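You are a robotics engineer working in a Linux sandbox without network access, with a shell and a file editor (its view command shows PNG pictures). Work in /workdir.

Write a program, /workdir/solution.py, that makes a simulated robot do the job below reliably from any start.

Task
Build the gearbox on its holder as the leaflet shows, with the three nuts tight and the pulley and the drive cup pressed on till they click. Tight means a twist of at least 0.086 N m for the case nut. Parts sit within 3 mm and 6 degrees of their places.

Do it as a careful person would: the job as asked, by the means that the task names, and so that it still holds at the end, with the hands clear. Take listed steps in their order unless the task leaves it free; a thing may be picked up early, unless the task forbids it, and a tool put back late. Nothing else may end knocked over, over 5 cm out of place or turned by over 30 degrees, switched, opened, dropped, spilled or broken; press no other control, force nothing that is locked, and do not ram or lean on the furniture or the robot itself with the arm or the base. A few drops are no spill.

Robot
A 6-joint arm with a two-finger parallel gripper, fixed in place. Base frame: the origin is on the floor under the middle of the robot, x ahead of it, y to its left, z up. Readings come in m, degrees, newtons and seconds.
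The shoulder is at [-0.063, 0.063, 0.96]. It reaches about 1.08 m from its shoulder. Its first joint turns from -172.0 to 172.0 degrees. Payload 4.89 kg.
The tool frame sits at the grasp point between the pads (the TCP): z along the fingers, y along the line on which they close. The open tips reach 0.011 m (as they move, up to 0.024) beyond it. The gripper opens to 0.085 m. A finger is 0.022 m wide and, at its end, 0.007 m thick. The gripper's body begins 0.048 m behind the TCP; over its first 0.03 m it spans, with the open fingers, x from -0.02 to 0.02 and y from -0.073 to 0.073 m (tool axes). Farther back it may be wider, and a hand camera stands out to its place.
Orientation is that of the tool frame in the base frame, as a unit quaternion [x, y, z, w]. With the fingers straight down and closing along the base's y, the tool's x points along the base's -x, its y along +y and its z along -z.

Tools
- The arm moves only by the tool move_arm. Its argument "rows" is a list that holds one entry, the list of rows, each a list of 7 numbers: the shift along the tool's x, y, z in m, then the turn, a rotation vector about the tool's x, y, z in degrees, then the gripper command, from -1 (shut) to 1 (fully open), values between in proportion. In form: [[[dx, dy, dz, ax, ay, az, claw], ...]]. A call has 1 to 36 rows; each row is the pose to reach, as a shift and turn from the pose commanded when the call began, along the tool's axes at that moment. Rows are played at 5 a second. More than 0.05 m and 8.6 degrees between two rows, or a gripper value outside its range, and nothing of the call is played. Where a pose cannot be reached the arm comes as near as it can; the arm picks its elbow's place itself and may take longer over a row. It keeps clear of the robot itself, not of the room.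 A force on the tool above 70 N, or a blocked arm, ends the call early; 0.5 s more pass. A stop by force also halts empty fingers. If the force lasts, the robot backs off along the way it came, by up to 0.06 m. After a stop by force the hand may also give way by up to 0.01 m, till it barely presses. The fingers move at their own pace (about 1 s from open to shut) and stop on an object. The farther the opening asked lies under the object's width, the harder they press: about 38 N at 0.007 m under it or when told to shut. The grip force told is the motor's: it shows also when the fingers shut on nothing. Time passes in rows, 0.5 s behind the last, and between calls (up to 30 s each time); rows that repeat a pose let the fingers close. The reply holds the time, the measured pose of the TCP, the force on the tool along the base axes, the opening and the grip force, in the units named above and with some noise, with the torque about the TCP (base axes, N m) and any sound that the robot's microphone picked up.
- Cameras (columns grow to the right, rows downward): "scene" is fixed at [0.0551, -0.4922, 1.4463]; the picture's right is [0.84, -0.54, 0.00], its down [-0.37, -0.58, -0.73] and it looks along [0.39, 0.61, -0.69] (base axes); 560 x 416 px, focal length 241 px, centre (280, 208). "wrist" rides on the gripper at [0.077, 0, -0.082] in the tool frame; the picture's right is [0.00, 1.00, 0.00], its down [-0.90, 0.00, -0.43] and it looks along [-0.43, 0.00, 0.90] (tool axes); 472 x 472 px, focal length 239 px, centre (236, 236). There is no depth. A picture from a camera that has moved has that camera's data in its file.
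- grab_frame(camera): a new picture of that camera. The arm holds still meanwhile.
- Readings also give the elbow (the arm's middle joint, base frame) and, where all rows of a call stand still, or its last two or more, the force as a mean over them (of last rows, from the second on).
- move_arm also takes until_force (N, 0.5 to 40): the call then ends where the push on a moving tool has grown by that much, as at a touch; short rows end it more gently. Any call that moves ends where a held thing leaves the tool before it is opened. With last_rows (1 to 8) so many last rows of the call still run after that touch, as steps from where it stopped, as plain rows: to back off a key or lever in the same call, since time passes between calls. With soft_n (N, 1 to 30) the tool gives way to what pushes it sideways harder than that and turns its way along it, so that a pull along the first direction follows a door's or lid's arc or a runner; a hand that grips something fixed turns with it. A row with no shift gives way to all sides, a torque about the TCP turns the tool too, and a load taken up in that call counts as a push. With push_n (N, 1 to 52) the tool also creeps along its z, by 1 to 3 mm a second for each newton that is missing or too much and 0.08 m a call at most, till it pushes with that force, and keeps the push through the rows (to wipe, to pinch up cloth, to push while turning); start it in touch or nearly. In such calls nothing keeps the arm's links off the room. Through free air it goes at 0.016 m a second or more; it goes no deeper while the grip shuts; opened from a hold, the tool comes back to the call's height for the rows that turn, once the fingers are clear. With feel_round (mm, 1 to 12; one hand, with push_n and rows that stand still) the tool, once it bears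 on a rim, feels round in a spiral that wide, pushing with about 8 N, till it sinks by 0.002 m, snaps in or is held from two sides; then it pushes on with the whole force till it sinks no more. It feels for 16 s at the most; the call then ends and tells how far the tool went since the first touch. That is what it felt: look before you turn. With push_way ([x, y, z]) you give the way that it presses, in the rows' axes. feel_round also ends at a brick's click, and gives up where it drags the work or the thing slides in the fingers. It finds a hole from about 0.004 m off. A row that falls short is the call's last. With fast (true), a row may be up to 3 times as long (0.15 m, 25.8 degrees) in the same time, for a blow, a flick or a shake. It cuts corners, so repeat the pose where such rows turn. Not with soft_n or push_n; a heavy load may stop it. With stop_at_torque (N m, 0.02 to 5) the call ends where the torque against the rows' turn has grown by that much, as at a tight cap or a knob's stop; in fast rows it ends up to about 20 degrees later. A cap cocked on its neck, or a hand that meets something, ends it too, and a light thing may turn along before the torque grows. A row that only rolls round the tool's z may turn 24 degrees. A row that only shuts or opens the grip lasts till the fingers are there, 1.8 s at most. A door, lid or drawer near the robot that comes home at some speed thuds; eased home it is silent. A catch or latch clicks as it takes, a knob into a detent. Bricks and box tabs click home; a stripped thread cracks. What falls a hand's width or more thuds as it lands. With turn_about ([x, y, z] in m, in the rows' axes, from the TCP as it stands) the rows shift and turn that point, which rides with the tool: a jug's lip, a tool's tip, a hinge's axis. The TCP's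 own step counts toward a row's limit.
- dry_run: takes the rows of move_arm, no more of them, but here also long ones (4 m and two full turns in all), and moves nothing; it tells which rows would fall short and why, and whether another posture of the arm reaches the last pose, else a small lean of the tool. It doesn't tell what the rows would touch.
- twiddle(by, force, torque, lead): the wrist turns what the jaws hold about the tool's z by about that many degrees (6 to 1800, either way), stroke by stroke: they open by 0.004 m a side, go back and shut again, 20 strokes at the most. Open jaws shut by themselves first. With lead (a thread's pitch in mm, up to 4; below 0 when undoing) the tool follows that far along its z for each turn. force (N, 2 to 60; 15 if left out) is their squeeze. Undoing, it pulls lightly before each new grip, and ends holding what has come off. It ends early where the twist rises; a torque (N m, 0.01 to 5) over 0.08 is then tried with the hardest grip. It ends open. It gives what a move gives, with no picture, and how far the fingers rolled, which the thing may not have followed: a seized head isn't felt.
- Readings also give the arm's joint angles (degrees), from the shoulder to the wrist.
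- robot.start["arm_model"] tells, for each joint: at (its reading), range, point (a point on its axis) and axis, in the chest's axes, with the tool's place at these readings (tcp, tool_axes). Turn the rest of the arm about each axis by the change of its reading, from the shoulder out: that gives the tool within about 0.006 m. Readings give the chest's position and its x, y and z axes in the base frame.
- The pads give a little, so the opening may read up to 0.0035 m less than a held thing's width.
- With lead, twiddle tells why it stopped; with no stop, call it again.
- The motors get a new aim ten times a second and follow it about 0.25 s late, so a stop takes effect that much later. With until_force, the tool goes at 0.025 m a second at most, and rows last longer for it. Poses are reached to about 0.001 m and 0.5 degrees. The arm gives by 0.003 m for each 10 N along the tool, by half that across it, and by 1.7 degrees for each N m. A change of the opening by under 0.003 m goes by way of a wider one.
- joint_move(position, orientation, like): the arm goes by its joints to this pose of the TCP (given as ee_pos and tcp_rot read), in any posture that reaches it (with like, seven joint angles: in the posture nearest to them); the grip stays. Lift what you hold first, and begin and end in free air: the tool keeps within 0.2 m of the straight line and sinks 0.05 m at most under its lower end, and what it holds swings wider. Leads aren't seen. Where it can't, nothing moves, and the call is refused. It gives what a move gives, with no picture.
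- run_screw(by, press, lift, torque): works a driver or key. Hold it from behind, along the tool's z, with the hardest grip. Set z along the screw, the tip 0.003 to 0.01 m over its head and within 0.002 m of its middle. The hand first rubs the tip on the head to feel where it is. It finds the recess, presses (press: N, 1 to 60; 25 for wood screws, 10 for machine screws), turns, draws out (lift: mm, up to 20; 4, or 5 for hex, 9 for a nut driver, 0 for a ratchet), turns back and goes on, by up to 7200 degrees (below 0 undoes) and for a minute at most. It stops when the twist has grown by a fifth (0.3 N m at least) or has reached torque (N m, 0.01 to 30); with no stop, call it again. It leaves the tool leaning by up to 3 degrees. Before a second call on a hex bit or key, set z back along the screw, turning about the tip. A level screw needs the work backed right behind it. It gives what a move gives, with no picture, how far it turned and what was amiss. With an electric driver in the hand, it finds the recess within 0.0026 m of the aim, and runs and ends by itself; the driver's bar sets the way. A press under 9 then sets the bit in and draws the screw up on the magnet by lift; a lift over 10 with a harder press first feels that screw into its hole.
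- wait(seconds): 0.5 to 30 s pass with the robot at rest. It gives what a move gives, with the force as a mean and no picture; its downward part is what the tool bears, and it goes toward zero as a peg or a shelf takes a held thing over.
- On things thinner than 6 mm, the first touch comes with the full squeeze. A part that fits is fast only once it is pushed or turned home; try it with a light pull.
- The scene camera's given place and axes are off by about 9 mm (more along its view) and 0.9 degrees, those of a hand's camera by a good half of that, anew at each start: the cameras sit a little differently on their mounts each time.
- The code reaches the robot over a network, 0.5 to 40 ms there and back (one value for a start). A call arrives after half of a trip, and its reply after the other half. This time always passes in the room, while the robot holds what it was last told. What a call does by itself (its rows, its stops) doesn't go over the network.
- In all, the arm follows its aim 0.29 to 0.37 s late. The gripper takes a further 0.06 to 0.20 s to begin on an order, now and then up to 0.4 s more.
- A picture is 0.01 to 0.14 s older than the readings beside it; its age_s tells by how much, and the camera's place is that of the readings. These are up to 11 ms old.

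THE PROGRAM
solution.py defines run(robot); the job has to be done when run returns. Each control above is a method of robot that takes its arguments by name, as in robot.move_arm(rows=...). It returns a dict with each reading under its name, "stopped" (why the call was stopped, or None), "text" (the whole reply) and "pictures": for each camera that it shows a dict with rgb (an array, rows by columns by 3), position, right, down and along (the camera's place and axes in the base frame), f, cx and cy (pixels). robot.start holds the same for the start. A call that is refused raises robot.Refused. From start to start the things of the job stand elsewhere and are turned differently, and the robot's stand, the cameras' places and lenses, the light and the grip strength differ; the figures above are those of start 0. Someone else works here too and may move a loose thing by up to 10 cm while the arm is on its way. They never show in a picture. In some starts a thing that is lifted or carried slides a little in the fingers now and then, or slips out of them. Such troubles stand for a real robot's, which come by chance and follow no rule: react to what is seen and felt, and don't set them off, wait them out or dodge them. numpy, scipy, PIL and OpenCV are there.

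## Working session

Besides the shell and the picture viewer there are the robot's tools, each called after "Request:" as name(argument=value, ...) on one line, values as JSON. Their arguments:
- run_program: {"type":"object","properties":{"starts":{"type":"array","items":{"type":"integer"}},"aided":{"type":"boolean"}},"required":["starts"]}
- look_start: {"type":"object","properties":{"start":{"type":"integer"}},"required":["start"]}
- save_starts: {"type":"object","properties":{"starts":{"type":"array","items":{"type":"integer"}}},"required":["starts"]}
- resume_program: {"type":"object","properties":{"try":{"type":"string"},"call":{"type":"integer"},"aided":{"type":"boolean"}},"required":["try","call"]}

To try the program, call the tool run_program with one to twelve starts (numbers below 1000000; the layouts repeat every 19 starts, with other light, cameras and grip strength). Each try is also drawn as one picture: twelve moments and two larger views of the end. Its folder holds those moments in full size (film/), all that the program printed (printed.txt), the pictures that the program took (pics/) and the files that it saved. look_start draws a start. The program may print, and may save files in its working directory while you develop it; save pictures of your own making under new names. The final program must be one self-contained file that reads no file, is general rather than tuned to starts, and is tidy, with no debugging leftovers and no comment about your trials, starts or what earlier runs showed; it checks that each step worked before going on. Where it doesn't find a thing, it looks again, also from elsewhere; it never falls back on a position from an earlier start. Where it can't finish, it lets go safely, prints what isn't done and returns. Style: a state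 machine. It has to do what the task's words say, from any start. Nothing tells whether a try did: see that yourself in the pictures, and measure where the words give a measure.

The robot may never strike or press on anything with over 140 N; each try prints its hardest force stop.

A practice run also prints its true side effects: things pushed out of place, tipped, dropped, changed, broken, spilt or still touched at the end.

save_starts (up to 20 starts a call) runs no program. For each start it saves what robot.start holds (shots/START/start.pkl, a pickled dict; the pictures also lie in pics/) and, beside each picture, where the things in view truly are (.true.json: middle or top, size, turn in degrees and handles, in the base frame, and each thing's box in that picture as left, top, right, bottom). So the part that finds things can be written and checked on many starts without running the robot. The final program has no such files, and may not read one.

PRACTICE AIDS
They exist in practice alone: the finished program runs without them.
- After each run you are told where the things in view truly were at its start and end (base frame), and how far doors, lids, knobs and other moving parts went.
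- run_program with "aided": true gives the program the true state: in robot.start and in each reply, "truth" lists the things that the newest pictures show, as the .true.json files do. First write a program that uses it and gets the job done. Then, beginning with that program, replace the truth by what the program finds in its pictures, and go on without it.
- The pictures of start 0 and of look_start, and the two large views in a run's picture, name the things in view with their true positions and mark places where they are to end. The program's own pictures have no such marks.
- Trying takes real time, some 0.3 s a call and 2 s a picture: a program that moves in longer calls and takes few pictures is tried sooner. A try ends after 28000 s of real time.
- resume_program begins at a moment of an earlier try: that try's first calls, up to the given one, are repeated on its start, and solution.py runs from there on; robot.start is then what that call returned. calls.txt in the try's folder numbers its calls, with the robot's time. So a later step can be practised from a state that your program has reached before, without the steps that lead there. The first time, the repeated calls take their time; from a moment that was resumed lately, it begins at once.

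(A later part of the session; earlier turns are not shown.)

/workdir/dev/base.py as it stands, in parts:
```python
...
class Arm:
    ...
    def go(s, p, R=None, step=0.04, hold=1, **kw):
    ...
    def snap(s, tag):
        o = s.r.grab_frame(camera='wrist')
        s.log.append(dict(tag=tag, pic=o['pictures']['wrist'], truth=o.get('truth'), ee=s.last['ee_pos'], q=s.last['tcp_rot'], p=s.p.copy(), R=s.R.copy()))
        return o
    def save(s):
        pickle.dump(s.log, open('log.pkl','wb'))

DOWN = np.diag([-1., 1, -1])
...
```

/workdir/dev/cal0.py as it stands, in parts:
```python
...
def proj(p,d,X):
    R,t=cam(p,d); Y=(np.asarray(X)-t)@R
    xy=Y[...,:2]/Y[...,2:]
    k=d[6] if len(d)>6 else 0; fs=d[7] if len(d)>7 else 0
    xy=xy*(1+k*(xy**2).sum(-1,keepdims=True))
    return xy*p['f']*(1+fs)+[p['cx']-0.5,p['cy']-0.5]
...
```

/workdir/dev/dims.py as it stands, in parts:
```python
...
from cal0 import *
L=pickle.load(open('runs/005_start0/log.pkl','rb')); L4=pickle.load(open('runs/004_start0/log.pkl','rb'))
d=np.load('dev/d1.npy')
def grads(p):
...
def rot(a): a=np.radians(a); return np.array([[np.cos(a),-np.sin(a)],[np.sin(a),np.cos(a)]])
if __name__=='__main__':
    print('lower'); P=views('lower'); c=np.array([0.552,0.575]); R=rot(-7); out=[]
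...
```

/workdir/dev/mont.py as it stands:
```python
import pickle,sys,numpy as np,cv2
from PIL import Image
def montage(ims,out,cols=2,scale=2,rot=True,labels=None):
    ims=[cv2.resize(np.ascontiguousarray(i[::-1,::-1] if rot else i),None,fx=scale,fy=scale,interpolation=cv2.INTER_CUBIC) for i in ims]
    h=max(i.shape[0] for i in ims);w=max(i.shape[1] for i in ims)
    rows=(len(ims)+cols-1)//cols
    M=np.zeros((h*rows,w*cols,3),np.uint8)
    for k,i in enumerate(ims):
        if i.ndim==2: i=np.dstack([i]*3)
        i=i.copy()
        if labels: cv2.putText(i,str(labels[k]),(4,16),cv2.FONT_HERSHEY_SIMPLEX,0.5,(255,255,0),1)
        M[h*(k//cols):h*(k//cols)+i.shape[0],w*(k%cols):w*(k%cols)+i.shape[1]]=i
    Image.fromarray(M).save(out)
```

View /tmp/a.png

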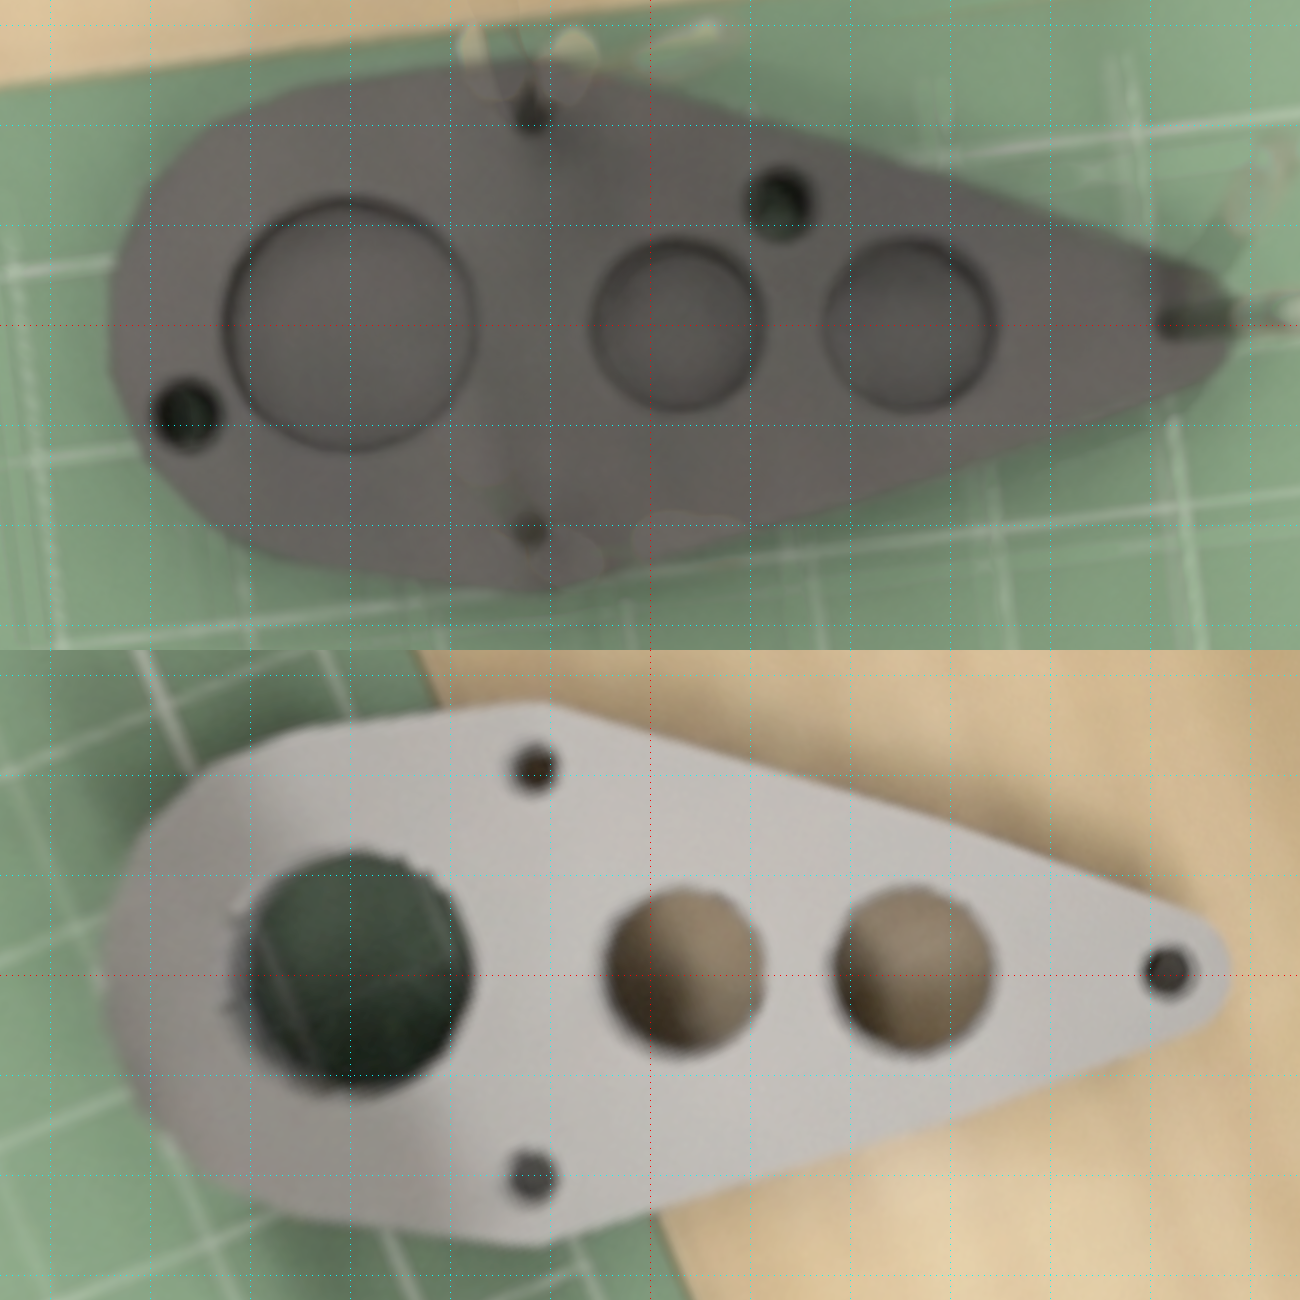

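```bash
cd /workdir; cat dev/base.py > solution.py; cat >> solution.py <<'EOF'
def rel(a,d,n=1,hold=0,**kw):
    d=a.R.T@np.array(d,float)
    rows=[[float(x) for x in d*i/n]+[0,0,0,a.g] for i in range(1,n+1)]; rows+=[rows[-1]]*hold
    o=a.r.move_arm(rows=[rows],**kw); a.last=o
    return o
def run(robot):
    a = Arm(robot)
    a.go([0.55, 0.31, 0.95], DOWN)
    for T in [[0.60,0.33,0.80],[0.57,0.27,0.80],[0.582,0.31,0.79]]:
        o=a.go(T,DOWN,hold=0)
        for k in range(3):
            e=np.array(T)-o['ee_pos']; o=rel(a,e); print('  corr',np.round(1e3*(np.array(o['ee_pos'])-T),2),o['time'])
        o=robot.wait(seconds=1); print('  wait',np.round(1e3*(np.array(o['ee_pos'])-T),2))
        for k in range(3):
            o=rel(a,[0,0,-0.003],3); print('  down',np.round(1e3*(np.array(o['ee_pos'])-T),2),o['tcp_rot'])
        o=rel(a,[0,0,0.009],3); print('  up',np.round(1e3*(np.array(o['ee_pos'])-T),2),o['tcp_rot'])
        a.p=np.array(o['ee_pos'])
    for g in [-1,-0.6,-0.2,0.4,1]:
        a.g=g
        o=a.go([0.55,0.31,0.79],DOWN,hold=5)
        o=rel(a,[0,0,-0.035],18,until_force=4); print(g,o['text'] if g==-1 else (o['ee_pos'],o['force'],o['gripper_width'],o['stopped']))
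        o=robot.wait(seconds=0.5); print('   ',o['ee_pos'],o['force'],o['gripper_width'])
        a.last=o; a.snap('g%s'%g)
        o=rel(a,[0,0,0.02],2); a.p=np.array(o['ee_pos'])
    a.g=-0.4
    a.go([0.5,0.2,1.1],DOWN)
    p=robot.start['pictures']['scene']
    z=p['right']; 
    for x in [-p['down'],p['along']]:
        x=x-z*(x@z); x/=np.linalg.norm(x); z=z/np.linalg.norm(z)
        R=np.stack([x,np.cross(z,x),z],1)
        T=p['position']+0.36*p['along']+0.07*z
        if x@p['along']<0.5:
            a.go([0.5,-0.2,1.15],DOWN)
        o=robot.joint_move(position=[float(v) for v in T],orientation=[float(v) for v in Rot.from_matrix(R).as_quat()])
        print(o['text'])
        q=robot.grab_frame(camera='scene'); a.log.append(dict(tag='scene',pic=q['pictures']['scene'],ee=o['ee_pos'],q=o['tcp_rot']))
    a.save()
EOF
```

```text
(no output)
```

Request:
run_program(starts=[0], aided=true)

```text
start 0: the program ran to its end; ended at 78 s after 59 calls; force stops 0; side effects: none; picture: runs/006_start0/film.png
truly, at the start (base frame, m): lower gear case middle [0.552, 0.575, 0.762], turned -7.0 degrees; upper gear case middle [0.454, 0.082, 0.752], turned 157.0 degrees; differential gear middle [0.727, 0.533, 0.765], turned 99.0 degrees; large bearing carrier middle [0.504, 0.327, 0.748], turned -11.0 degrees; small ball bearing middle [0.587, 0.498, 0.745], turned -140.0 degrees; idler gear middle [0.612, 0.2, 0.758], turned -97.0 degrees; small bearing carrier middle [0.585, 0.032, 0.748], turned -143.0 degrees; small ball bearing middle [0.665, 0.289, 0.745], turned -96.0 degrees; top shaft middle [0.701, 0.329, 0.765], turned 70.0 degrees; small bearing carrier middle [0.485, 0.188, 0.748], turned -20.0 degrees; case nut middle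 [0.58, 0.447, 0.75], turned 145.0 degrees; case nut middle [0.745, 0.216, 0.75], turned 55.0 degrees; belt pulley middle [0.592, 0.109, 0.748], turned 20.0 degrees
truly, at the end (base frame, m): differential gear middle [0.727, 0.533, 0.765], turned 99.0 degrees
w's line, as far along as the tool got
    [0.5493, 0.3103, 0.7738] [-0.8, 0.6, -1.2] 0.0
go [0.55 0.31 0.79] [0.5497, 0.3102, 0.7904] [0.0, 1.0, 0.001, 0.003] [0.4, 0.5, 0.6] 0.0169 None
-0.6 ([0.5498, 0.3101, 0.7742], [-0.3, -0.1, 0.1], 0.0169, "stopped in row 11: the force on the tool changed by as much as was asked; the commanded pose now lies on the row's line, as far along as the tool got")
    [0.5498, 0.3101, 0.7743] [-0.4, -0.8, -0.8] 0.0169
go [0.55 0.31 0.79] [0.5498, 0.3101, 0.7903] [0.0, 1.0, 0.001, 0.003] [0.1, -0.4, 1.1] 0.0339 None
-0.2 ([0.5495, 0.31, 0.7732], [0.4, 0.8, 1.6], 0.0339, "stopped in row 11: the force on the tool changed by as much as was asked; the commanded pose now lies on the row's line, as far along as the tool got")
    [0.5495, 0.3099, 0.7732] [0.3, -0.3, 0.5] 0.0339
go [0.55 0.31 0.79] [0.5503, 0.31, 0.7901] [0.0, 1.0, -0.003, 0.0] [0.3, 0.5, -0.1] 0.0599 None
0.4 ([0.5497, 0.3101, 0.7688], [0.0, -1.2, 0.3], 0.0599, "stopped in row 13: the force on the tool changed by as much as was asked; the commanded pose now lies on the row's line, as far along as the tool got")
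    [0.5498, 0.3102, 0.7689] [-0.5, -0.9, -0.1] 0.0599
go [0.55 0.31 0.79] [0.5506, 0.3099, 0.7899] [0.0, 1.0, -0.003, 0.001] [-0.9, 0.4, -1.2] 0.0848 None
1 ([0.5506, 0.31, 0.7609], [0.1, -0.7, 0.6], 0.0853, "stopped in row 18: the force on the tool changed by as much as was asked; the commanded pose now lies on the row's line, as far along as the tool got")
    [0.5506, 0.31, 0.761] [-0.1, -0.6, -0.1] 0.0853
go [0.5 0.2 1.1] [0.5002, 0.1997, 1.0996] [-0.001, 1.0, 0.001, 0.002] [-0.1, 0.5, -0.7] 0.0251 None
go [ 0.5  -0.2   1.15] [0.5008, -0.2003, 1.1504] [-0.001, 1.0, 0.002, 0.001] [0.4, -0.3, 0.7] 0.0251 None
time: 75.7
ee_pos: [0.2555, -0.3109, 1.1989]
tcp_rot: [0.704, 0.065, 0.557, 0.437]
force: [-1.4, 0.0, 0.7]
ft_torque: [-0.02, 0.01, 0.0]
gripper_width: 0.0251
grasp_force: 0.2
joint angles: [-140.6, -39.6, 0.0, 128.0, -1.9, 17.8, -43.6]
elbow: [0.2728, 0.1684, 1.2852]
chest position: [0.0001, -0.0001, 0.9601]
chest axes: [[1.0, -0.0001, 0.0], [0.0001, 1.0, 0.0], [0.0, 0.0, 1.0]]
time: 78.3
ee_pos: [0.2559, -0.3104, 1.1989]
tcp_rot: [0.451, 0.543, 0.084, 0.703]
force: [0.3, 0.2, 0.4]
ft_torque: [-0.03, 0.01, -0.01]
gripper_width: 0.0251
grasp_force: 0.0
joint angles: [-140.7, -39.8, 0.0, 128.1, -2.1, 17.9, -133.9]
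elbow: [0.2746, 0.1682, 1.2869]
chest position: [0.0001, -0.0001, 0.9601]
chest axes: [[1.0, 0.0, 0.0], [0.0, 1.0, 0.0], [0.0, 0.0, 1.0]]
```

```bash
cd /workdir; head -45 runs/006_start0/printed.txt; ls runs/006_start0
```

```text
go [0.55 0.31 0.95] [0.5497, 0.3102, 0.9499] [0.0, 1.0, 0.0, -0.001] [0.3, 0.7, 1.1] 0.085 None
go [0.6  0.33 0.8 ] [0.6009, 0.3303, 0.7992] [0.0, 1.0, -0.001, -0.002] [0.6, -0.2, 0.0] 0.085 None
  corr [-0.1  0.   0.6] 5.4
  corr [-0.1  0.   0.5] 6.2
  corr [-0.3  0.2 -0.5] 7.0
  wait [-0.3  0.2 -0.4]
  down [-0.4  0.  -2.7] [0.0, 1.0, 0.0, 0.0]
  down [-0.5 -0.5 -6.4] [0.0, 1.0, 0.0, 0.0]
  down [-0.6 -0.3 -9.1] [0.0, 1.0, 0.0, 0.0]
  up [-0.5 -0.4  0.1] [0.0, 1.0, 0.0, 0.0]
go [0.57 0.27 0.8 ] [0.5699, 0.2706, 0.7998] [0.0, 1.0, 0.001, 0.0] [0.4, 0.4, 0.4] 0.085 None
  corr [ 0.  -0.6  0.1] 15.3
  corr [-0.7 -0.3  0.2] 16.1
  corr [ 0.1  1.  -0.8] 16.9
  wait [ 0.2  1.  -0.7]
  down [ 0.6  0.3 -3.4] [0.0, 1.0, 0.0, 0.0]
  down [ 1.   0.4 -6.5] [0.0, 1.0, 0.0, 0.0]
  down [ 0.3  1.1 -8.6] [0.0, 1.0, 0.0, 0.0]
  up [ 0.7  0.5 -0.4] [0.0, 1.0, 0.0, 0.0]
go [0.582 0.31  0.79 ] [0.5821, 0.3109, 0.7892] [0.0, 1.0, -0.001, -0.001] [1.1, -1.0, 0.0] 0.085 None
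  corr [-0.4 -0.5  0.2] 25.0
  corr [ 1.  -0.2  0.3] 25.8
  corr [-0.3 -0.4  0.5] 26.6
  wait [-0.3 -0.4  0.4]
  down [-0.4 -0.5 -2.9] [0.0, 1.0, 0.0, 0.0]
  down [-0.6 -0.4 -6. ] [0.0, 1.0, 0.0, 0.0]
  down [-0.7 -0.3 -8.4] [0.0, 1.0, 0.0, 0.0]
  up [-0.4 -0.5  0.8] [0.0, 1.0, 0.0, 0.0]
go [0.55 0.31 0.79] [0.5494, 0.3105, 0.7894] [0.0, 1.0, 0.001, 0.002] [0.7, 0.3, -0.7] 0.0 None
-1 time: 37.3
ee_pos: [0.5493, 0.3103, 0.7738]
tcp_rot: [0.0, 1.0, 0.001, 0.002]
force: [-0.3, -0.2, -0.8]
ft_torque: [-0.01, 0.02, 0.04]
gripper_width: 0.0
grasp_force: 25.5
joint angles: [19.0, 31.2, 0.0, 110.6, 142.0, 90.0, 19.0]
elbow: [0.2673, 0.0778, 1.3225]
joints allow a turn about the tool's z of: [150.0, -190.0]
chest position: [0.0001, -0.0001, 0.9601]
chest axes: [[1.0, 0.0, 0.0], [0.0, 1.0, 0.0], [0.0, 0.0, 1.0]]
stopped in row 11: the force on the tool changed by as much as was asked; the commanded pose now lies on the row's line, as far along as the tool got
    [0.5493, 0.3103, 0.7738] [-0.8, 0.6, -1.2] 0.0
go [0.55 0.31 0.79] [0.5497, 0.3102, 0.7904] [0.0, 1.0, 0.001, 0.003] [0.4, 0.5, 0.6] 0.0169 None
-0.6 ([0.5498, 0.3101, 0.7742], [-0.3, -0.1, 0.1], 0.0169, "stopped in row 11: the force on the tool changed by as much as was asked; the commanded pose now lies on the row's line, as far along as the tool got")
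calls.txt
film
film.png
log.pkl
pics
printed.txt
solution.py
```

```bash
cd /workdir; python3 -c "
import sys;sys.path.insert(0,'dev')
from cal0 import *
L=pickle.load(open('runs/006_start0/log.pkl','rb'))
ims=[]
for l,ax in zip([l for l in L if l['tag']=='scene'],(0,1)):
    R=Rot.from_quat(l['q']).as_matrix(); p=l['pic']; res=.0004
    z,a=np.meshgrid(np.arange(-.26,.04,res),np.arange(.13,-.11,-res))
    X=np.array(l['ee'])+z[...,None]*R[:,2]+a[...,None]*R[:,ax]
    uv=proj(p,np.zeros(6),X).astype(np.float32); im=cv2.remap(p['rgb'],uv[...,0],uv[...,1],cv2.INTER_CUBIC); im=(255*(im/255.)**0.5).astype(np.uint8)
    for k in range(-260,130,20):
        u=int(round((k/1000+.26)/res)); v=int(round((.13-k/1000)/res))
        if 0<=u<im.shape[1]: im[::5,u]=[255,0,0] if k==0 else [0,200,255]
        if 0<=v<im.shape[0]: im[v,::5]=[255,0,0] if k==0 else [0,200,255]
    ims.append(im)
a=np.hstack(ims)
b=np.hstack([cv2.resize((255*(l['pic']['rgb'][172:]/255.)**.5).astype(np.uint8),(500,318)) for l in L[1:4]])
Image.fromarray(np.vstack([a[:,:1500],b])).save('/tmp/a.png')
"
```

```text
(no output)
```

View /tmp/a.png

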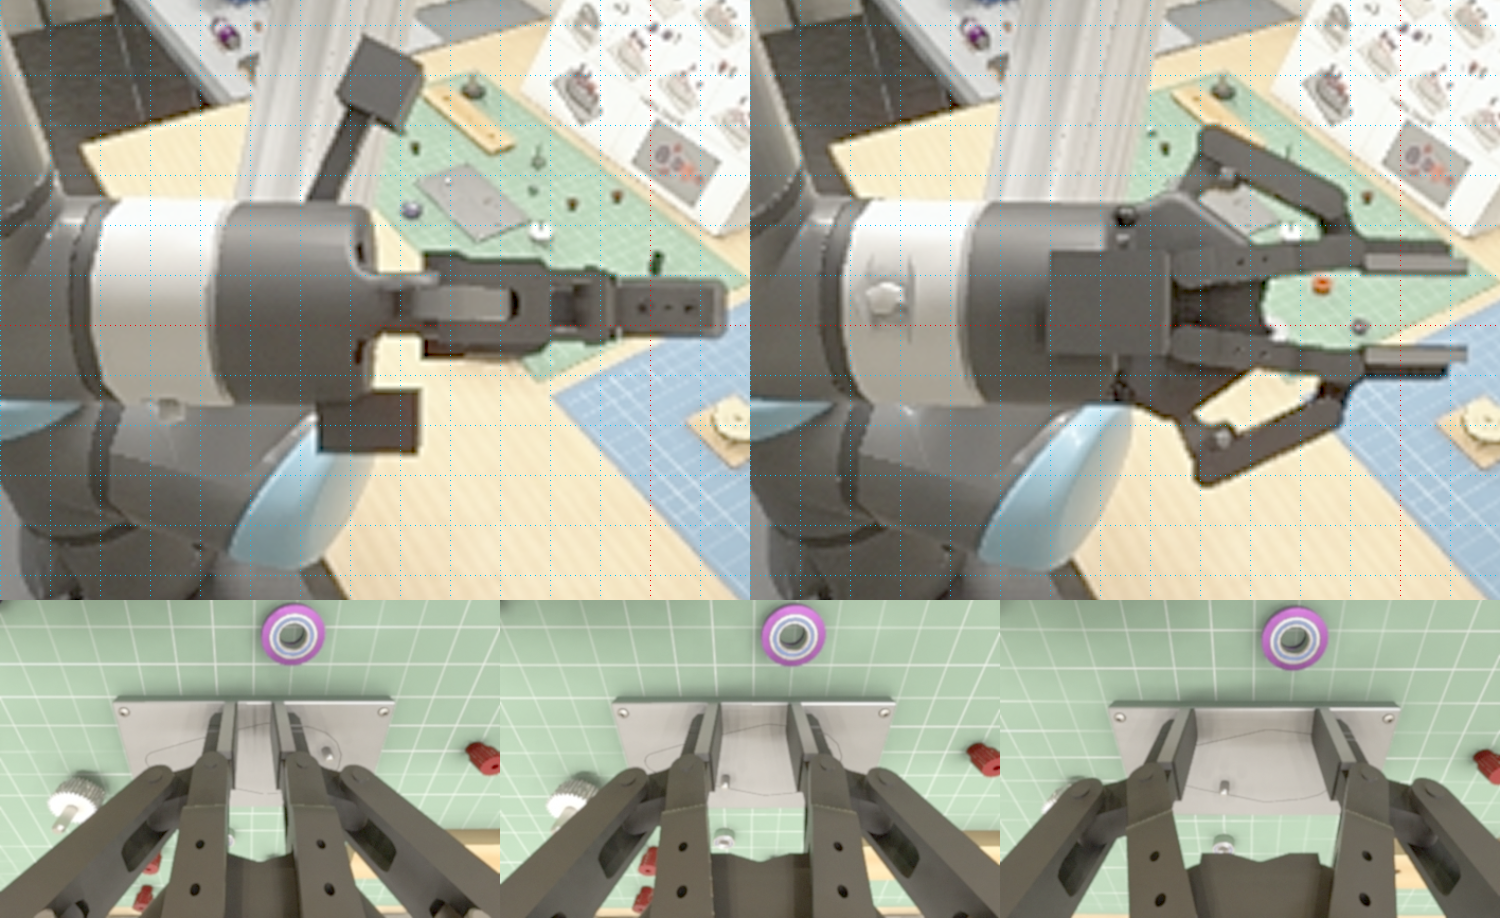

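```bash
mkdir -p /workdir/src; cd /workdir/src; cat > a_geometry.py <<'EOF'
"""Builds the gearbox on its holder, in the order of the leaflet.

Lengths are in mm and angles in degrees, except where the robot is called.
A pose is a 4 x 4 matrix. A part's own frame has its origin in the middle of
its foot and z along its axis; for the two cases the origin lies under the
large bearing, with x toward the narrow end.
"""
from dataclasses import dataclass
from functools import lru_cache

import cv2
import numpy as np
from scipy.spatial.transform import Rotation

# ---------------------------------------------------------------- geometry

UP = np.array([0.0, 0.0, 1.0])


def unit(v):
    return v / np.maximum(np.linalg.norm(v, axis=-1, keepdims=True), 1e-9)


def shift(x=0.0, y=0.0, z=0.0):
    pose = np.eye(4)
    pose[:3, 3] = x, y, z
    return pose


def turn(x=0.0, y=0.0, z=0.0):
    """The pose turned by a rotation vector."""
    pose = np.eye(4)
    pose[:3, :3] = Rotation.from_rotvec([x, y, z], degrees=True).as_matrix()
    return pose


def inverse(pose):
    return np.linalg.inv(pose)


def apply(pose, points):
    return np.asarray(points, float) @ pose[:3, :3].T + pose[:3, 3]


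def rotation_vector(pose):
    return Rotation.from_matrix(pose[:3, :3]).as_rotvec(degrees=True)


def angle_between(a, b):
    return float(np.degrees(np.arccos(np.clip(unit(a) @ unit(b), -1, 1))))


def heading(v):
    return float(np.degrees(np.arctan2(v[1], v[0])))


def wrap(angle):
    return (angle + 180) % 360 - 180


def distance_across(a, b):
    """Horizontal distance between two points."""
    return float(np.hypot(a[0] - b[0], a[1] - b[1]))


def tilt_toward(axis):
    """The smallest turn that takes the vertical to this axis."""
    pivot = np.cross(UP, axis)
    if np.linalg.norm(pivot) < 1e-6:
        pivot = np.array([1.0, 0.0, 0.0])
    return turn(*(unit(pivot) * angle_between(UP, axis)))


def circle(radius, x=0.0, y=0.0):
    sides = int(np.clip(5 * radius, 12, 48))
    angles = np.arange(sides) * 2 * np.pi / sides
    return np.c_[np.cos(angles), np.sin(angles)] * radius / np.cos(np.pi / sides) + [x, y]


def rectangle(x0, x1, y0, y1):
    x0, x1, y0, y1 = *sorted((x0, x1)), *sorted((y0, y1))
    return np.array([[x0, y0], [x1, y0], [x1, y1], [x0, y1]], float)


def mirrored(half):
    """A closed outline from its half at y > 0."""
    half = np.array(half, float)
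    return np.vstack([half, half[::-1] * [1, -1]])


def trace(outline, z, step=1.5):
    """Points along a closed outline at height z, and its direction at each."""
    points, tangents = [], []
    for a, b in zip(outline, np.roll(outline, -1, axis=0)):
        count = max(1, round(np.linalg.norm(b - a) / step))
        for share in (np.arange(count) + 0.5) / count:
            points.append([*(a + share * (b - a)), z])
            tangents.append([*unit(b - a), 0.0])
    return np.array(points), np.array(tangents)


class Prism:
    """A convex, anticlockwise outline drawn out from z0 to z1."""

    def __init__(self, outline, z0, z1):
        self.outline, self.z0, self.z1 = outline, z0, z1
        sides = unit(np.roll(outline, -1, axis=0) - outline)
        walls = np.c_[sides[:, 1], -sides[:, 0], np.zeros(len(sides))]
        self.normals = np.vstack([walls, UP, -UP])
        self.offsets = np.r_[(walls[:, :2] * outline).sum(1), z1, -z0]

    def distance(self, points):
        """How far outside each point lies, at the least; below 0 inside."""
        return (points @ self.normals.T - self.offsets).max(-1)

    def hides(self, points, eye, margin):
        """Whether the prism, grown by margin, lies between each point and the eye."""
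        room = self.offsets + margin - points @ self.normals.T
        rate = (eye - points) @ self.normals.T
        rate = np.where(np.abs(rate) < 1e-9, 1e-9, rate)
        reached = room / rate
        enters = np.where(rate < 0, reached, 0.0).max(-1)
        leaves = np.where(rate > 0, reached, 1.0).min(-1)
        return np.maximum(enters, 0) < np.minimum(leaves, 1)

    def contour(self, eye):
        """Points on the upright edges that bound the prism as seen from the eye."""
        facing = self.normals[:-2] @ eye > self.offsets[:-2]
        corners = self.outline[facing != np.roll(facing, 1)]
        heights = np.arange(self.z0 + 0.75, self.z1 - 0.5, 1.5)
        return np.array([[x, y, z] for x, y in corners for z in heights]).reshape(-1, 3)


class Shape:
    """A body made of prisms, with outlines (rims of holes, seals) on its faces."""

    def __init__(self, prisms, marks=()):
        self.prisms = prisms
        outlines = [(p.outline, z) for p in prisms for z in (p.z0, p.z1)] + list(marks)
        self.outlines = outlines
        self.corners = np.array([[x, y, z] for p in prisms for x, y in p.outline for z in (p.z0, p.z1)])
        self.middle = (self.corners.min(0) + self.corners.max(0)) / 2
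        self.radius = float(np.linalg.norm(self.corners - self.middle, axis=1).max())
        self._traced = None

    @property
    def traced(self):
        if self._traced is None:
            parts = [trace(outline, z) for outline, z in self.outlines]
            self._traced = np.vstack([p for p, _ in parts]), np.vstack([t for _, t in parts])
        return self._traced

    def distance(self, points):
        return np.min([p.distance(points) for p in self.prisms], axis=0)

    def hides(self, points, eye, margin=0.0):
        return np.any([p.hides(points, eye, margin) for p in self.prisms], axis=0)

    def edges(self, eye):
        """The edge points that the eye sees, and the edges' directions."""
        upright = np.vstack([p.contour(eye) for p in self.prisms])
        points = np.vstack([self.traced[0], upright])
        tangents = np.vstack([self.traced[1], np.tile(UP, (len(upright), 1))])
        seen = ~self.hides(points, eye, -0.1)
        return points[seen], tangents[seen]


def turned_shape(tiers, rings=()):
    """A round body from (radius, z0, z1) tiers and (radius, z) rings on its faces."""
    return Shape([Prism(circle(r), z0, z1) for r, z0, z1 in tiers], [(circle(r), z) for r, z in rings])


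def box(x0, x1, y0, y1, z0, z1):
    return Prism(rectangle(x0, x1, y0, y1), z0, z1)


def tip_depth(gap):
    """How far the fingertips reach beyond the TCP at this opening."""
    return float(np.sqrt(57.5 ** 2 - (gap / 2 - 5.7) ** 2) - 33.3)


@lru_cache(maxsize=None)
def hand_shape(gap):
    """The hand in the tool frame, at an opening in whole mm."""
    tip, inner = tip_depth(gap), gap / 2
    prisms = [box(-20, 20, -73, 73, -115, tip - 64), Prism(circle(43), -290, -108),
              box(68, 110, -24, 24, -130, -92), box(-60, -30, -22, 22, -138, -94)]
    for side in (-1, 1):
        prisms += [box(-11, 11, side * inner, side * (inner + 7), tip - 40, tip),
                   box(-8, 8, side * inner, side * (inner + 13), tip - 40, tip - 6),
                   box(-15, 15, side * inner, side * (inner + 22), tip - 50, tip - 40),
                   box(-20, 20, side * inner, side * (inner + 36), tip - 64, tip - 50)]
    return Shape(prisms)

EOF
cat > b_parts.py <<'EOF'

# ---------------------------------------------------------------- the kit

BEARING_SEATS = (0.0, 33.0, 56.0)
STUDS = ((18.2, 20.4), (18.2, -20.4), (82.0, 0.0))
DOWELS = ((-16.3, -9.0), (42.7, 12.0))
CASE_OUTLINE = mirrored([(88.0, 1.6), (86.6, 4.4), (84.0, 6.0), (60.0, 15.0), (20.0, 26.4), (17.4, 26.7),
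                         (-4.8, 23.8), (-13.5, 20.2), (-20.2, 13.5), (-23.8, 4.8)])
SCRIBED_OUTLINE = mirrored([(89.8, 2.0), (88.0, 5.4), (84.8, 7.6), (60.3, 16.5), (20.4, 28.1), (17.3, 28.4),
                            (-5.0, 25.4), (-14.3, 21.4), (-21.4, 14.3), (-25.3, 5.0)])
CASE_ON_HOLDER = -25.9
HOLDER_HEIGHT = 8.0
HOLDER_OUTLINE = rectangle(-74, 74, -41, 41)
HOLDER = Shape([Prism(HOLDER_OUTLINE, -HOLDER_HEIGHT, 0)],
               [(circle(3, x, y), 0) for x in (-69, 69) for y in (-36, 36)])


@dataclass(eq=False)
class Kind:
    name: str
    shape: Shape
    width: float            # between the pads
    grip_z: float           # height of the fingertips over its foot
    grip_x: float = 0.0
    is_round: bool = True


def gear_shape(radius, shaft, height):
    return turned_shape([(shaft, 0, 6.5), (radius, 6.5, 16.5), (shaft, 16.5, height - 1),
                         (shaft - 0.9, height - 1, height)])


def both_faces(radii, height):
    return [(r, z) for r in radii for z in (0, height)]


LOWER_CASE = Kind('lower case', Shape(
    [Prism(CASE_OUTLINE, 0, 9)] + [Prism(circle(2, x, y), 9, 41) for x, y in STUDS],
    [(circle(r, x), 9) for r, x in zip((12.9, 8.9, 8.9), BEARING_SEATS)]
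    + [(circle(3.6, x, y), 9) for x, y in DOWELS]), 53.5, 2.0, 18.2, False)
UPPER_CASE = Kind('upper case', Shape(
    [Prism(CASE_OUTLINE, 0, 22)],
    [(circle(r, x), 22) for r, x in zip((12.3, 8.3, 8.3), BEARING_SEATS)]
    + [(circle(2.4, x, y), 22) for x, y in STUDS]), 53.5, 6.0, 18.2, False)
LARGE_BEARING = Kind('large bearing', turned_shape([(12, 0, 6.7)], both_faces((10.5, 7.4, 6.1), 6.7)), 24, 2.8)
SMALL_BEARING = Kind('small bearing', turned_shape([(8, 0, 6.7)], both_faces((4.2,), 6.7)), 16, 2.8)
DIFFERENTIAL = Kind('differential gear', gear_shape(19.2, 5, 45), 10, 19)
IDLER = Kind('idler gear', gear_shape(13, 3.5, 31), 7, 18.5)
TOP_SHAFT = Kind('top shaft', gear_shape(9.3, 3.5, 45), 7, 19)
LARGE_CARRIER = Kind('large carrier', turned_shape(
    [(11.5, 0, 5.5), (14.1, 5.5, 12)], [(10.5, 12), (6.1, 12), (6.1, 0)]), 28.4, 6.5)
SMALL_CARRIER = Kind('small carrier', turned_shape(
    [(7.6, 0, 5.5), (10.1, 5.5, 12)], [(6.5, 12), (4.4, 12), (4.4, 0)]), 20.4, 6.5)
NUT = Kind('case nut', turned_shape([(5.7, 0, 6), (7.8, 6, 15)], both_faces((2.3,), 15)), 15.6, 7.5)
PULLEY = Kind('belt pulley', turned_shape(
    [(12, 0, 1), (10.5, 1, 11.8), (12, 11.8, 12.8)], both_faces((4,), 12.8)), 24, 2.5)
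DRIVE_CUP = Kind('drive cup', turned_shape([(8.7, 0, 26)], [(5.5, 0)]), 17.5, 8.0)


@dataclass(eq=False)
class Body:
    """A part, and where it was seen last."""
    kind: Kind
    pose: np.ndarray

    @property
    def middle(self):
        return apply(self.pose, self.kind.shape.middle)

    @property
    def tilt(self):
        return angle_between(self.pose[:3, 2], UP)

EOF
cat > c_vision.py <<'EOF'

# ---------------------------------------------------------------- pictures

def sample(image, pixels, smooth=cv2.INTER_LINEAR):
    """The image's values at an array of (column, row) places."""
    flat = np.ascontiguousarray(pixels, np.float32).reshape(-1, 2)
    padded = np.vstack([flat, np.zeros((-len(flat) % 512, 2), np.float32)]).reshape(-1, 512, 2)
    values = cv2.remap(image, padded, None, smooth, borderMode=cv2.BORDER_REPLICATE)
    return values.reshape(-1, *image.shape[2:])[:len(flat)].reshape(*pixels.shape[:-1], *image.shape[2:])


class View:
    """A picture with its camera's pose; for the hand camera also the tool's."""

    def __init__(self, picture, mount=np.eye(4), tool=None, gap=85):
        self.rgb = np.asarray(picture['rgb'], np.float32)
        self.focal = picture['f']
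        self.centre = np.array([picture['cx'], picture['cy']]) - 0.5
        axes = np.stack([picture['right'], picture['down'], picture['along']], axis=1)
        self.nominal = shift(*np.multiply(picture['position'], 1000))
        self.nominal[:3, :3] = Rotation.from_matrix(axes).as_matrix()
        self.tool, self.hand = tool, hand_shape(round(gap))
        self.remount(mount)
        smooth = cv2.GaussianBlur(self.rgb, (0, 0), 0.6)
        level = 40 + cv2.GaussianBlur(self.rgb.mean(2), (0, 0), 4)[..., None]
        self.slopes = [cv2.Sobel(smooth, -1, dx, 1 - dx, ksize=3, scale=1 / 8) / level for dx in (1, 0)]

    def remount(self, mount):
        self.camera = self.nominal @ mount
        self.eye = self.camera[:3, 3]

    def project(self, points):
        local = (points - self.eye) @ self.camera[:3, :3]
        return local[..., :2] / np.maximum(local[..., 2:], 1.0) * self.focal + self.centre

    def on_plane(self, pixels, z):
        """Where the rays through these pixels meet a level plane."""
        flat = (np.asarray(pixels, float) - self.centre) / self.focal
        rays = np.concatenate([flat, np.ones_like(flat[..., :1])], -1) @ self.camera[:3, :3].T
        return self.eye + rays * (z - self.eye[2]) / np.minimum(rays[..., 2:], -1e-3)

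    def shows(self, points, margin=1.0):
        """Whether each point is in the picture and not behind the hand."""
        pixels = self.project(points)
        inside = np.all((pixels > 3) & (pixels < np.array(self.rgb.shape[1::-1]) - 4), axis=-1)
        inside &= (points - self.eye) @ self.camera[:3, 2] > 20
        if self.tool is not None:
            back = inverse(self.tool)
            inside &= ~self.hand.hides(apply(back, points), apply(back, self.eye), margin)
        return inside

    def normals(self, points, tangents):
        """Pixels of edge points, and unit vectors across the edges there."""
        pixels = self.project(points)
        along = unit(self.project(points + 0.1 * tangents) - pixels)
        return pixels, np.stack([along[..., 1], -along[..., 0]], -1)

    def edge_strength(self, pixels, normals, smooth=cv2.INTER_LINEAR):
        """Colour slope across and along edges with these normals."""
        gx, gy = (sample(slope, pixels, smooth) for slope in self.slopes)
        nx, ny = normals[..., :1], normals[..., 1:]
        return np.linalg.norm(gx * nx + gy * ny, axis=-1), np.linalg.norm(gy * nx - gx * ny, axis=-1)

    def support(self, pixels, normals):
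        """From 0 to 1: how clearly the picture has such an edge at each place."""
        across, along = self.edge_strength(pixels, normals)
        return np.maximum(across - along, 0) / (across + 0.06)

    def visible_edges(self, shape, pose, others=()):
        points, tangents = shape.edges(apply(inverse(pose), self.eye))
        points, tangents = apply(pose, points), tangents @ pose[:3, :3].T
        seen = self.shows(points)
        for other in others:
            back = inverse(other.pose)
            seen &= ~other.kind.shape.hides(apply(back, points), apply(back, self.eye), -0.2)
        return points[seen], tangents[seen]


def peak_offsets(profiles, steps):
    """Place and height of each profile's highest peak, nearer ones preferred."""
    peaks = np.zeros(profiles.shape, bool)
    peaks[:, 1:-1] = (profiles[:, 1:-1] >= profiles[:, :-2]) & (profiles[:, 1:-1] > profiles[:, 2:])
    best = np.argmax(profiles * peaks * np.exp(-0.7 * (steps / steps[-1]) ** 2), axis=1).clip(1, len(steps) - 2)
    rows = np.arange(len(profiles))
    before, at, after = (profiles[rows, best + k] for k in (-1, 0, 1))
    finer = 0.5 * (before - after) / np.minimum(before - 2 * at + after, -1e-9)
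    return steps[best] + finer.clip(-1, 1) * (steps[1] - steps[0]), at * peaks[rows, best]


def edge_score(shape, pose, views, others=()):
    """Mean support that the pictures give to the shape's edges at this pose."""
    supports = [view.support(*view.normals(*edges)) for view in views
                for edges in [view.visible_edges(shape, pose, others)] if len(edges[0])]
    return float(np.concatenate(supports).mean()) if sum(map(len, supports)) > 15 else 0.0


def search_shifts(shape, pose, views, shifts, others=()):
    """The best of the poses that these shifts give, and its score."""
    total, count = np.zeros(len(shifts)), 0
    for view in views:
        points, tangents = view.visible_edges(shape, pose, others)
        every = max(1, len(points) // 120)
        points, tangents = points[::every], tangents[::every]
        if len(points):
            normals = view.normals(points, tangents)[1]
            total += view.support(view.project(points + shifts[:, None]), normals).sum(1)
            count += len(points)
    best = int(total.argmax())
    return shift(*shifts[best]) @ pose, total[best] / max(count, 15)


def level_shifts(reach, step):
    line = np.arange(-np.floor(reach / step), np.floor(reach / step) + 1) * step
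    return np.array([[x, y, 0.0] for x in line for y in line if np.hypot(x, y) <= reach])


def fit_pose(shape, pose, views, spread, others=(), axes=np.eye(3), reaches=(2.5, 2.0, 1.5, 1.5)):
    """Draws the shape's edges onto those in the pictures.

    spread gives how far the given pose may be off: three shifts and three
    turns about the shape's middle, along the given axes.
    """
    stiffness = np.diag(1 / np.square(np.r_[spread[:3], np.radians(spread[3:])]))
    moved = np.zeros(6)
    for reach in reaches:
        steps = np.arange(-reach, reach + 0.01, 0.25)
        middle = apply(pose, shape.middle)
        rows, offsets, weights = [np.zeros((0, 6))], [np.zeros(0)], [np.zeros(0)]
        for view in views:
            points, tangents = view.visible_edges(shape, pose, others)
            if len(points) == 0:
                continue
            pixels, normals = view.normals(points, tangents)
            across, along = view.edge_strength(pixels[:, None] + steps[:, None] * normals[:, None],
                                               normals[:, None], cv2.INTER_CUBIC)
            offset, height = peak_offsets(across, steps)
            rates = np.stack([((view.project(points + 0.1 * a) - pixels) * normals).sum(1) / 0.1 for a in axes.T], 1)
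            rows.append(np.c_[rates, np.cross((points - middle) @ axes, rates)])
            offsets.append(offset)
            weights.append(np.maximum(height - along.mean(1), 0) / (height + 0.05))
        rows, offsets, weights = np.vstack(rows), np.concatenate(offsets), np.concatenate(weights)
        step = np.zeros(6)
        for width in (reach, reach / 2, 0.5, 0.5):
            weighted = rows.T * weights / (1 + ((rows @ step - offsets) / width) ** 2)
            step = np.linalg.solve(weighted @ rows + stiffness, weighted @ offsets - stiffness @ moved)
        moved += step
        pose = shift(*(middle + axes @ step[:3])) @ turn(*np.degrees(axes @ step[3:])) @ shift(*-middle) @ pose
    return pose

EOF
cat > e_arm.py <<'EOF'

# ---------------------------------------------------------------- the arm

TOOL_DOWN = turn(y=180)


class Slipped(Exception):
    """The held part has left the fingers."""


class Arm:
    """Moves the tool to absolute poses and keeps the latest readings."""

    def __init__(self, robot):
        self.robot = robot
        self.reading = robot.start
        self.aim = self.pose
        self.gap = 85.0
        model = robot.start['arm_model']
        points, axes = 1000 * np.array(model['point']), np.array(model['axis'])
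        self.base = points[0] + 1000 * np.array(robot.start['chest position'])
        in_plane = lambda v: np.linalg.norm(v - (v @ axes[1]) * axes[1])
        tcp, tool_z = 1000 * np.array(model['tcp']), np.array(model['tool_axes'])[2]
        self.hand_length = float((tcp - points[5]) @ tool_z)
        wrist = tcp - self.hand_length * tool_z
        self.sideways = float((wrist - points[0]) @ axes[1])
        self.wrist_link = in_plane(wrist - points[4])
        self.full_reach = in_plane(points[3] - points[1]) + in_plane(points[4] - points[3])

    @property
    def pose(self):
        pose = shift(*np.multiply(self.reading['ee_pos'], 1000))
        pose[:3, :3] = Rotation.from_quat(self.reading['tcp_rot']).as_matrix()
        return pose

    @property
    def width(self):
        return 1000 * self.reading['gripper_width']

    @property
    def force(self):
        return np.array(self.reading['force'])

    def facing(self, point):
        """Heading of the arm's plane when the wrist is over this point."""
        reach = max(distance_across(point, self.base), self.sideways + 1)
        return heading(point - self.base) - float(np.degrees(np.arcsin(self.sideways / reach)))

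    def describe(self, pose):
        """A pose as (radius, bearing, z, lean x, lean y, spin), the last three in the arm's plane."""
        point = pose[:3, 3]
        local = turn(z=-self.facing(point)) @ pose @ TOOL_DOWN
        lean = tilt_toward(local[:3, 2])
        spin = heading((inverse(lean) @ local)[:3, 0])
        return np.r_[distance_across(point, self.base), heading(point - self.base), point[2],
                     rotation_vector(lean)[:2], spin]

    def compose(self, radius, bearing, z, lean_x, lean_y, spin):
        point = np.r_[self.base[:2] + radius * turn(z=bearing)[:2, 0], z]
        return shift(*point) @ turn(z=self.facing(point)) @ turn(lean_x, lean_y) @ turn(z=spin) @ TOOL_DOWN

    def reaches(self, pose, spare=6.0):
        wrist = pose[:3, 3] - self.hand_length * pose[:3, 2]
        across = turn(z=self.facing(wrist))[:3, 1]
        link = unit(np.cross(pose[:3, 2], across))
        stretch = np.linalg.norm(wrist - self.wrist_link * link - self.sideways * across - self.base)
        roll = angle_between(-pose[:3, 0], link)
        return 190 < stretch < self.full_reach - spare and roll < 168

    def take(self, reading):
        """Notes a reply; after a stop or a shortfall the arm's aim is where it is."""
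        self.reading = reading
        off = inverse(self.aim) @ self.pose
        if reading['stopped'] or np.linalg.norm(off[:3, 3]) > 2.5 or np.linalg.norm(rotation_vector(off)) > 1.5:
            self.aim = self.pose
        return reading

    def play(self, poses, **options):
        """Plays one row for each pose; true if the call ran to its end."""
        while poses:
            back = inverse(self.aim)
            rows = []
            for pose in poses[:36]:
                step = back @ pose
                vector = rotation_vector(step)
                if rows and np.linalg.norm(vector) > 160:
                    break
                rows.append([*map(float, step[:3, 3] / 1000), *map(float, vector), self.gap / 42.5 - 1])
            self.aim, poses = poses[len(rows) - 1], poses[len(rows):]
            if self.take(self.robot.move_arm(rows=[rows], **options))['stopped']:
                return False
        return True

    @staticmethod
    def divide(path, pace):
        """Poses along path(0..1), close enough to each other to be rows."""
        probes = [path(share) for share in np.linspace(0, 1, 9)]
        steps = [inverse(a) @ b for a, b in zip(probes, probes[1:])]
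        count = 8 * max(max(np.linalg.norm(s[:3, 3]) / pace, np.linalg.norm(rotation_vector(s)) / 7.5) for s in steps)
        count = max(1, int(np.ceil(count - 0.01)))
        return [path(k / count) for k in range(1, count + 1)]

    def line(self, start, end, pace=40.0):
        move, vector = end[:3, 3] - start[:3, 3], rotation_vector(inverse(start) @ end)
        return self.divide(lambda share: shift(*(share * move)) @ start @ turn(*(share * vector)), pace)

    def arc(self, start, end):
        """Rows round the robot's base, with the wrist kept within its range."""
        a, b = self.describe(start), self.describe(end)
        return self.divide(lambda share: self.compose(*(a + share * (b - a))), 42.0)

    def move(self, *poses, pace=40.0, **options):
        """Goes through the poses in straight lines."""
        stops = [self.aim, *poses]
        return self.play([p for a, b in zip(stops, stops[1:]) for p in self.line(a, b, pace)], **options)

    def settle(self, pose, within=0.3):
        """Trims the aim till the tool is measured on the pose's vertical."""
        for _ in range(6):
            error = pose[:3, 3] - self.pose[:3, 3]
            if np.hypot(*error[:2]) < within and abs(error[2]) < 2 * within:
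                break
            self.play([shift(*(0.7 * error)) @ self.aim])

    def grip(self, gap):
        self.gap = float(np.clip(gap, 0, 85))
        self.play([self.aim] * 2)

    def wait(self, seconds=0.5):
        self.reading = self.robot.wait(seconds=seconds)

EOF
cd /workdir; cat > dev/t_fit.py <<'EOF'
import sys,pickle,time;sys.path.insert(0,'dev')
exec(''.join(open('src/'+f).read() for f in ['a_geometry.py','b_parts.py','c_vision.py','e_arm.py']))
from mont import montage
d=np.load('dev/d1.npy'); mount=shift(*(d[:3]*1000))@turn(*np.degrees(d[3:]))
L=pickle.load(open('runs/005_start0/log.pkl','rb')); L4=pickle.load(open('runs/004_start0/log.pkl','rb'))
def mk(l):
    T=shift(*np.multiply(l['ee'],1000)); T[:3,:3]=Rotation.from_quat(l['q']).as_matrix(); return View(l['pic'],mount,T,85)
def draw(view,shape,pose,others=(),size=260):
    pts,_=view.visible_edges(shape,pose,others); c=view.project(apply(pose,shape.middle)); h=shape.radius*1.15*view.focal/((apply(pose,shape.middle)-view.eye)@view.camera[:3,2])
    k=size/(2*h); M=np.array([[k,0,size/2-k*c[0]],[0,k,size/2-k*c[1]]])
    im=cv2.warpAffine(view.rgb,M,(size,size),flags=cv2.INTER_CUBIC).clip(0,255); im=(255*(im/255)**.7).astype(np.uint8)
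    for q in (view.project(pts)*k+M[:,2] if len(pts) else []): cv2.circle(im,(int(round(q[0])),int(round(q[1]))),1,(0,255,255),-1)
    return im
if __name__=='__main__':
  ims=[]
  for tag,kind,p,yaw in [('lower',LOWER_CASE,(519,579,742),-7),('upper',UPPER_CASE,(483,69,742),157),('diff',DIFFERENTIAL,(727,533,742),0),('sb',SMALL_BEARING,(587,498,742),0),('nut',NUT,(580,447,742),0),('top',TOP_SHAFT,(701,329,742),0),('lcar',LARGE_CARRIER,(504,327,742),0),('lb',LARGE_BEARING,(419,307,740),0),('scar',SMALL_CARRIER,(485,188,742),0),('idler',IDLER,(612,200,742),0),('pulley',PULLEY,(592,109,742),0),('cup',DRIVE_CUP,(695,84,742),0)]:
    for LL in (L4,L):
        if LL is L and tag in('nut','upper'): continue
        V=[mk(l) for l in LL if l['tag']==tag][:2]; t=time.time()
        pose,s=search_shifts(kind.shape,shift(*p)@shift(1,-2)@turn(z=yaw),V,level_shifts(6,.6))
        pose=fit_pose(kind.shape,pose,V,[5,5,2,3,3,3] if not kind.is_round else [5,5,2,.1,.1,.1])
        print(tag,np.round(pose[:3,3],2),np.round(pose[:3,2],3),round(s,2),round(edge_score(kind.shape,pose,V),2),round(time.time()-t,2))
        if LL is L4: ims+=[draw(v,kind.shape,pose) for v in V]
  montage(ims,'/tmp/a.png',6,1)
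  class R: start=pickle.load(open('shots/0/start.pkl','rb'))
  a=Arm(R); print(a.base,a.hand_length,a.sideways,a.wrist_link,a.full_reach,a.describe(a.pose), np.abs(a.compose(*a.describe(a.pose))-a.pose).max())
EOF
python3 dev/t_fit.py
```

```text
lower [518.64 579.23 742.99] [ 0.005 -0.017  1.   ] 0.51 0.52 0.18
lower [518.81 579.18 742.42] [-0.001 -0.019  1.   ] 0.54 0.55 0.16
upper [483.32  68.72 742.56] [-0.038 -0.005  0.999] 0.63 0.66 0.13
diff [725.82 531.92 743.46] [ 0.    -0.001  1.   ] 0.39 0.4 0.13
diff [726.51 531.61 742.68] [ 0. -0.  1.] 0.37 0.37 0.11
sb [585.71 497.77 742.25] [-0.  0.  1.] 0.6 0.6 0.07
sb [586.05 497.74 741.53] [-0. -0.  1.] 0.66 0.67 0.06
nut [579.53 446.8  740.88] [-0. -0.  1.] 0.66 0.66 0.15
top [699.78 329.03 741.56] [-0. -0.  1.] 0.4 0.4 0.15
top [699.38 328.91 742.68] [-0.  0.  1.] 0.43 0.43 0.16
lcar [505.56 321.88 742.81] [-0.  0.  1.] 0.13 0.13 0.3
lcar [503.03 326.54 741.78] [-0.  0.  1.] 0.69 0.71 0.09
lb [418.64 306.31 739.95] [-0.  0.  1.] 0.65 0.65 0.12
lb [418.53 306.56 739.84] [-0. -0.  1.] 0.63 0.66 0.1
scar [484.64 188.13 740.97] [-0.  0.  1.] 0.65 0.67 0.09
scar [484.21 187.95 741.75] [0. 0. 1.] 0.67 0.68 0.09
idler [610.52 199.   743.37] [-0.  0.  1.] 0.39 0.4 0.13
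idler [610.82 199.11 742.54] [0. 0. 1.] 0.41 0.41 0.1
pulley [591.39 109.12 740.74] [0. 0. 1.] 0.62 0.65 0.13
pulley [591.17 108.81 741.83] [-0. -0.  1.] 0.68 0.69 0.1
cup [694.65  83.54 741.19] [-0. -0.  1.] 0.6 0.61 0.07
cup [695.14  83.48 740.59] [-0. -0.  1.] 0.53 0.52 0.07
[ 6.010e+01 -1.000e-01  9.601e+02] 242.09999999999997 134.02768999999998 99.98033130133341 816.9277729129578 [ 509.16524822   78.08758028 1066.7           0.            0.
  -62.82576049] 5.684341886080802e-14
```

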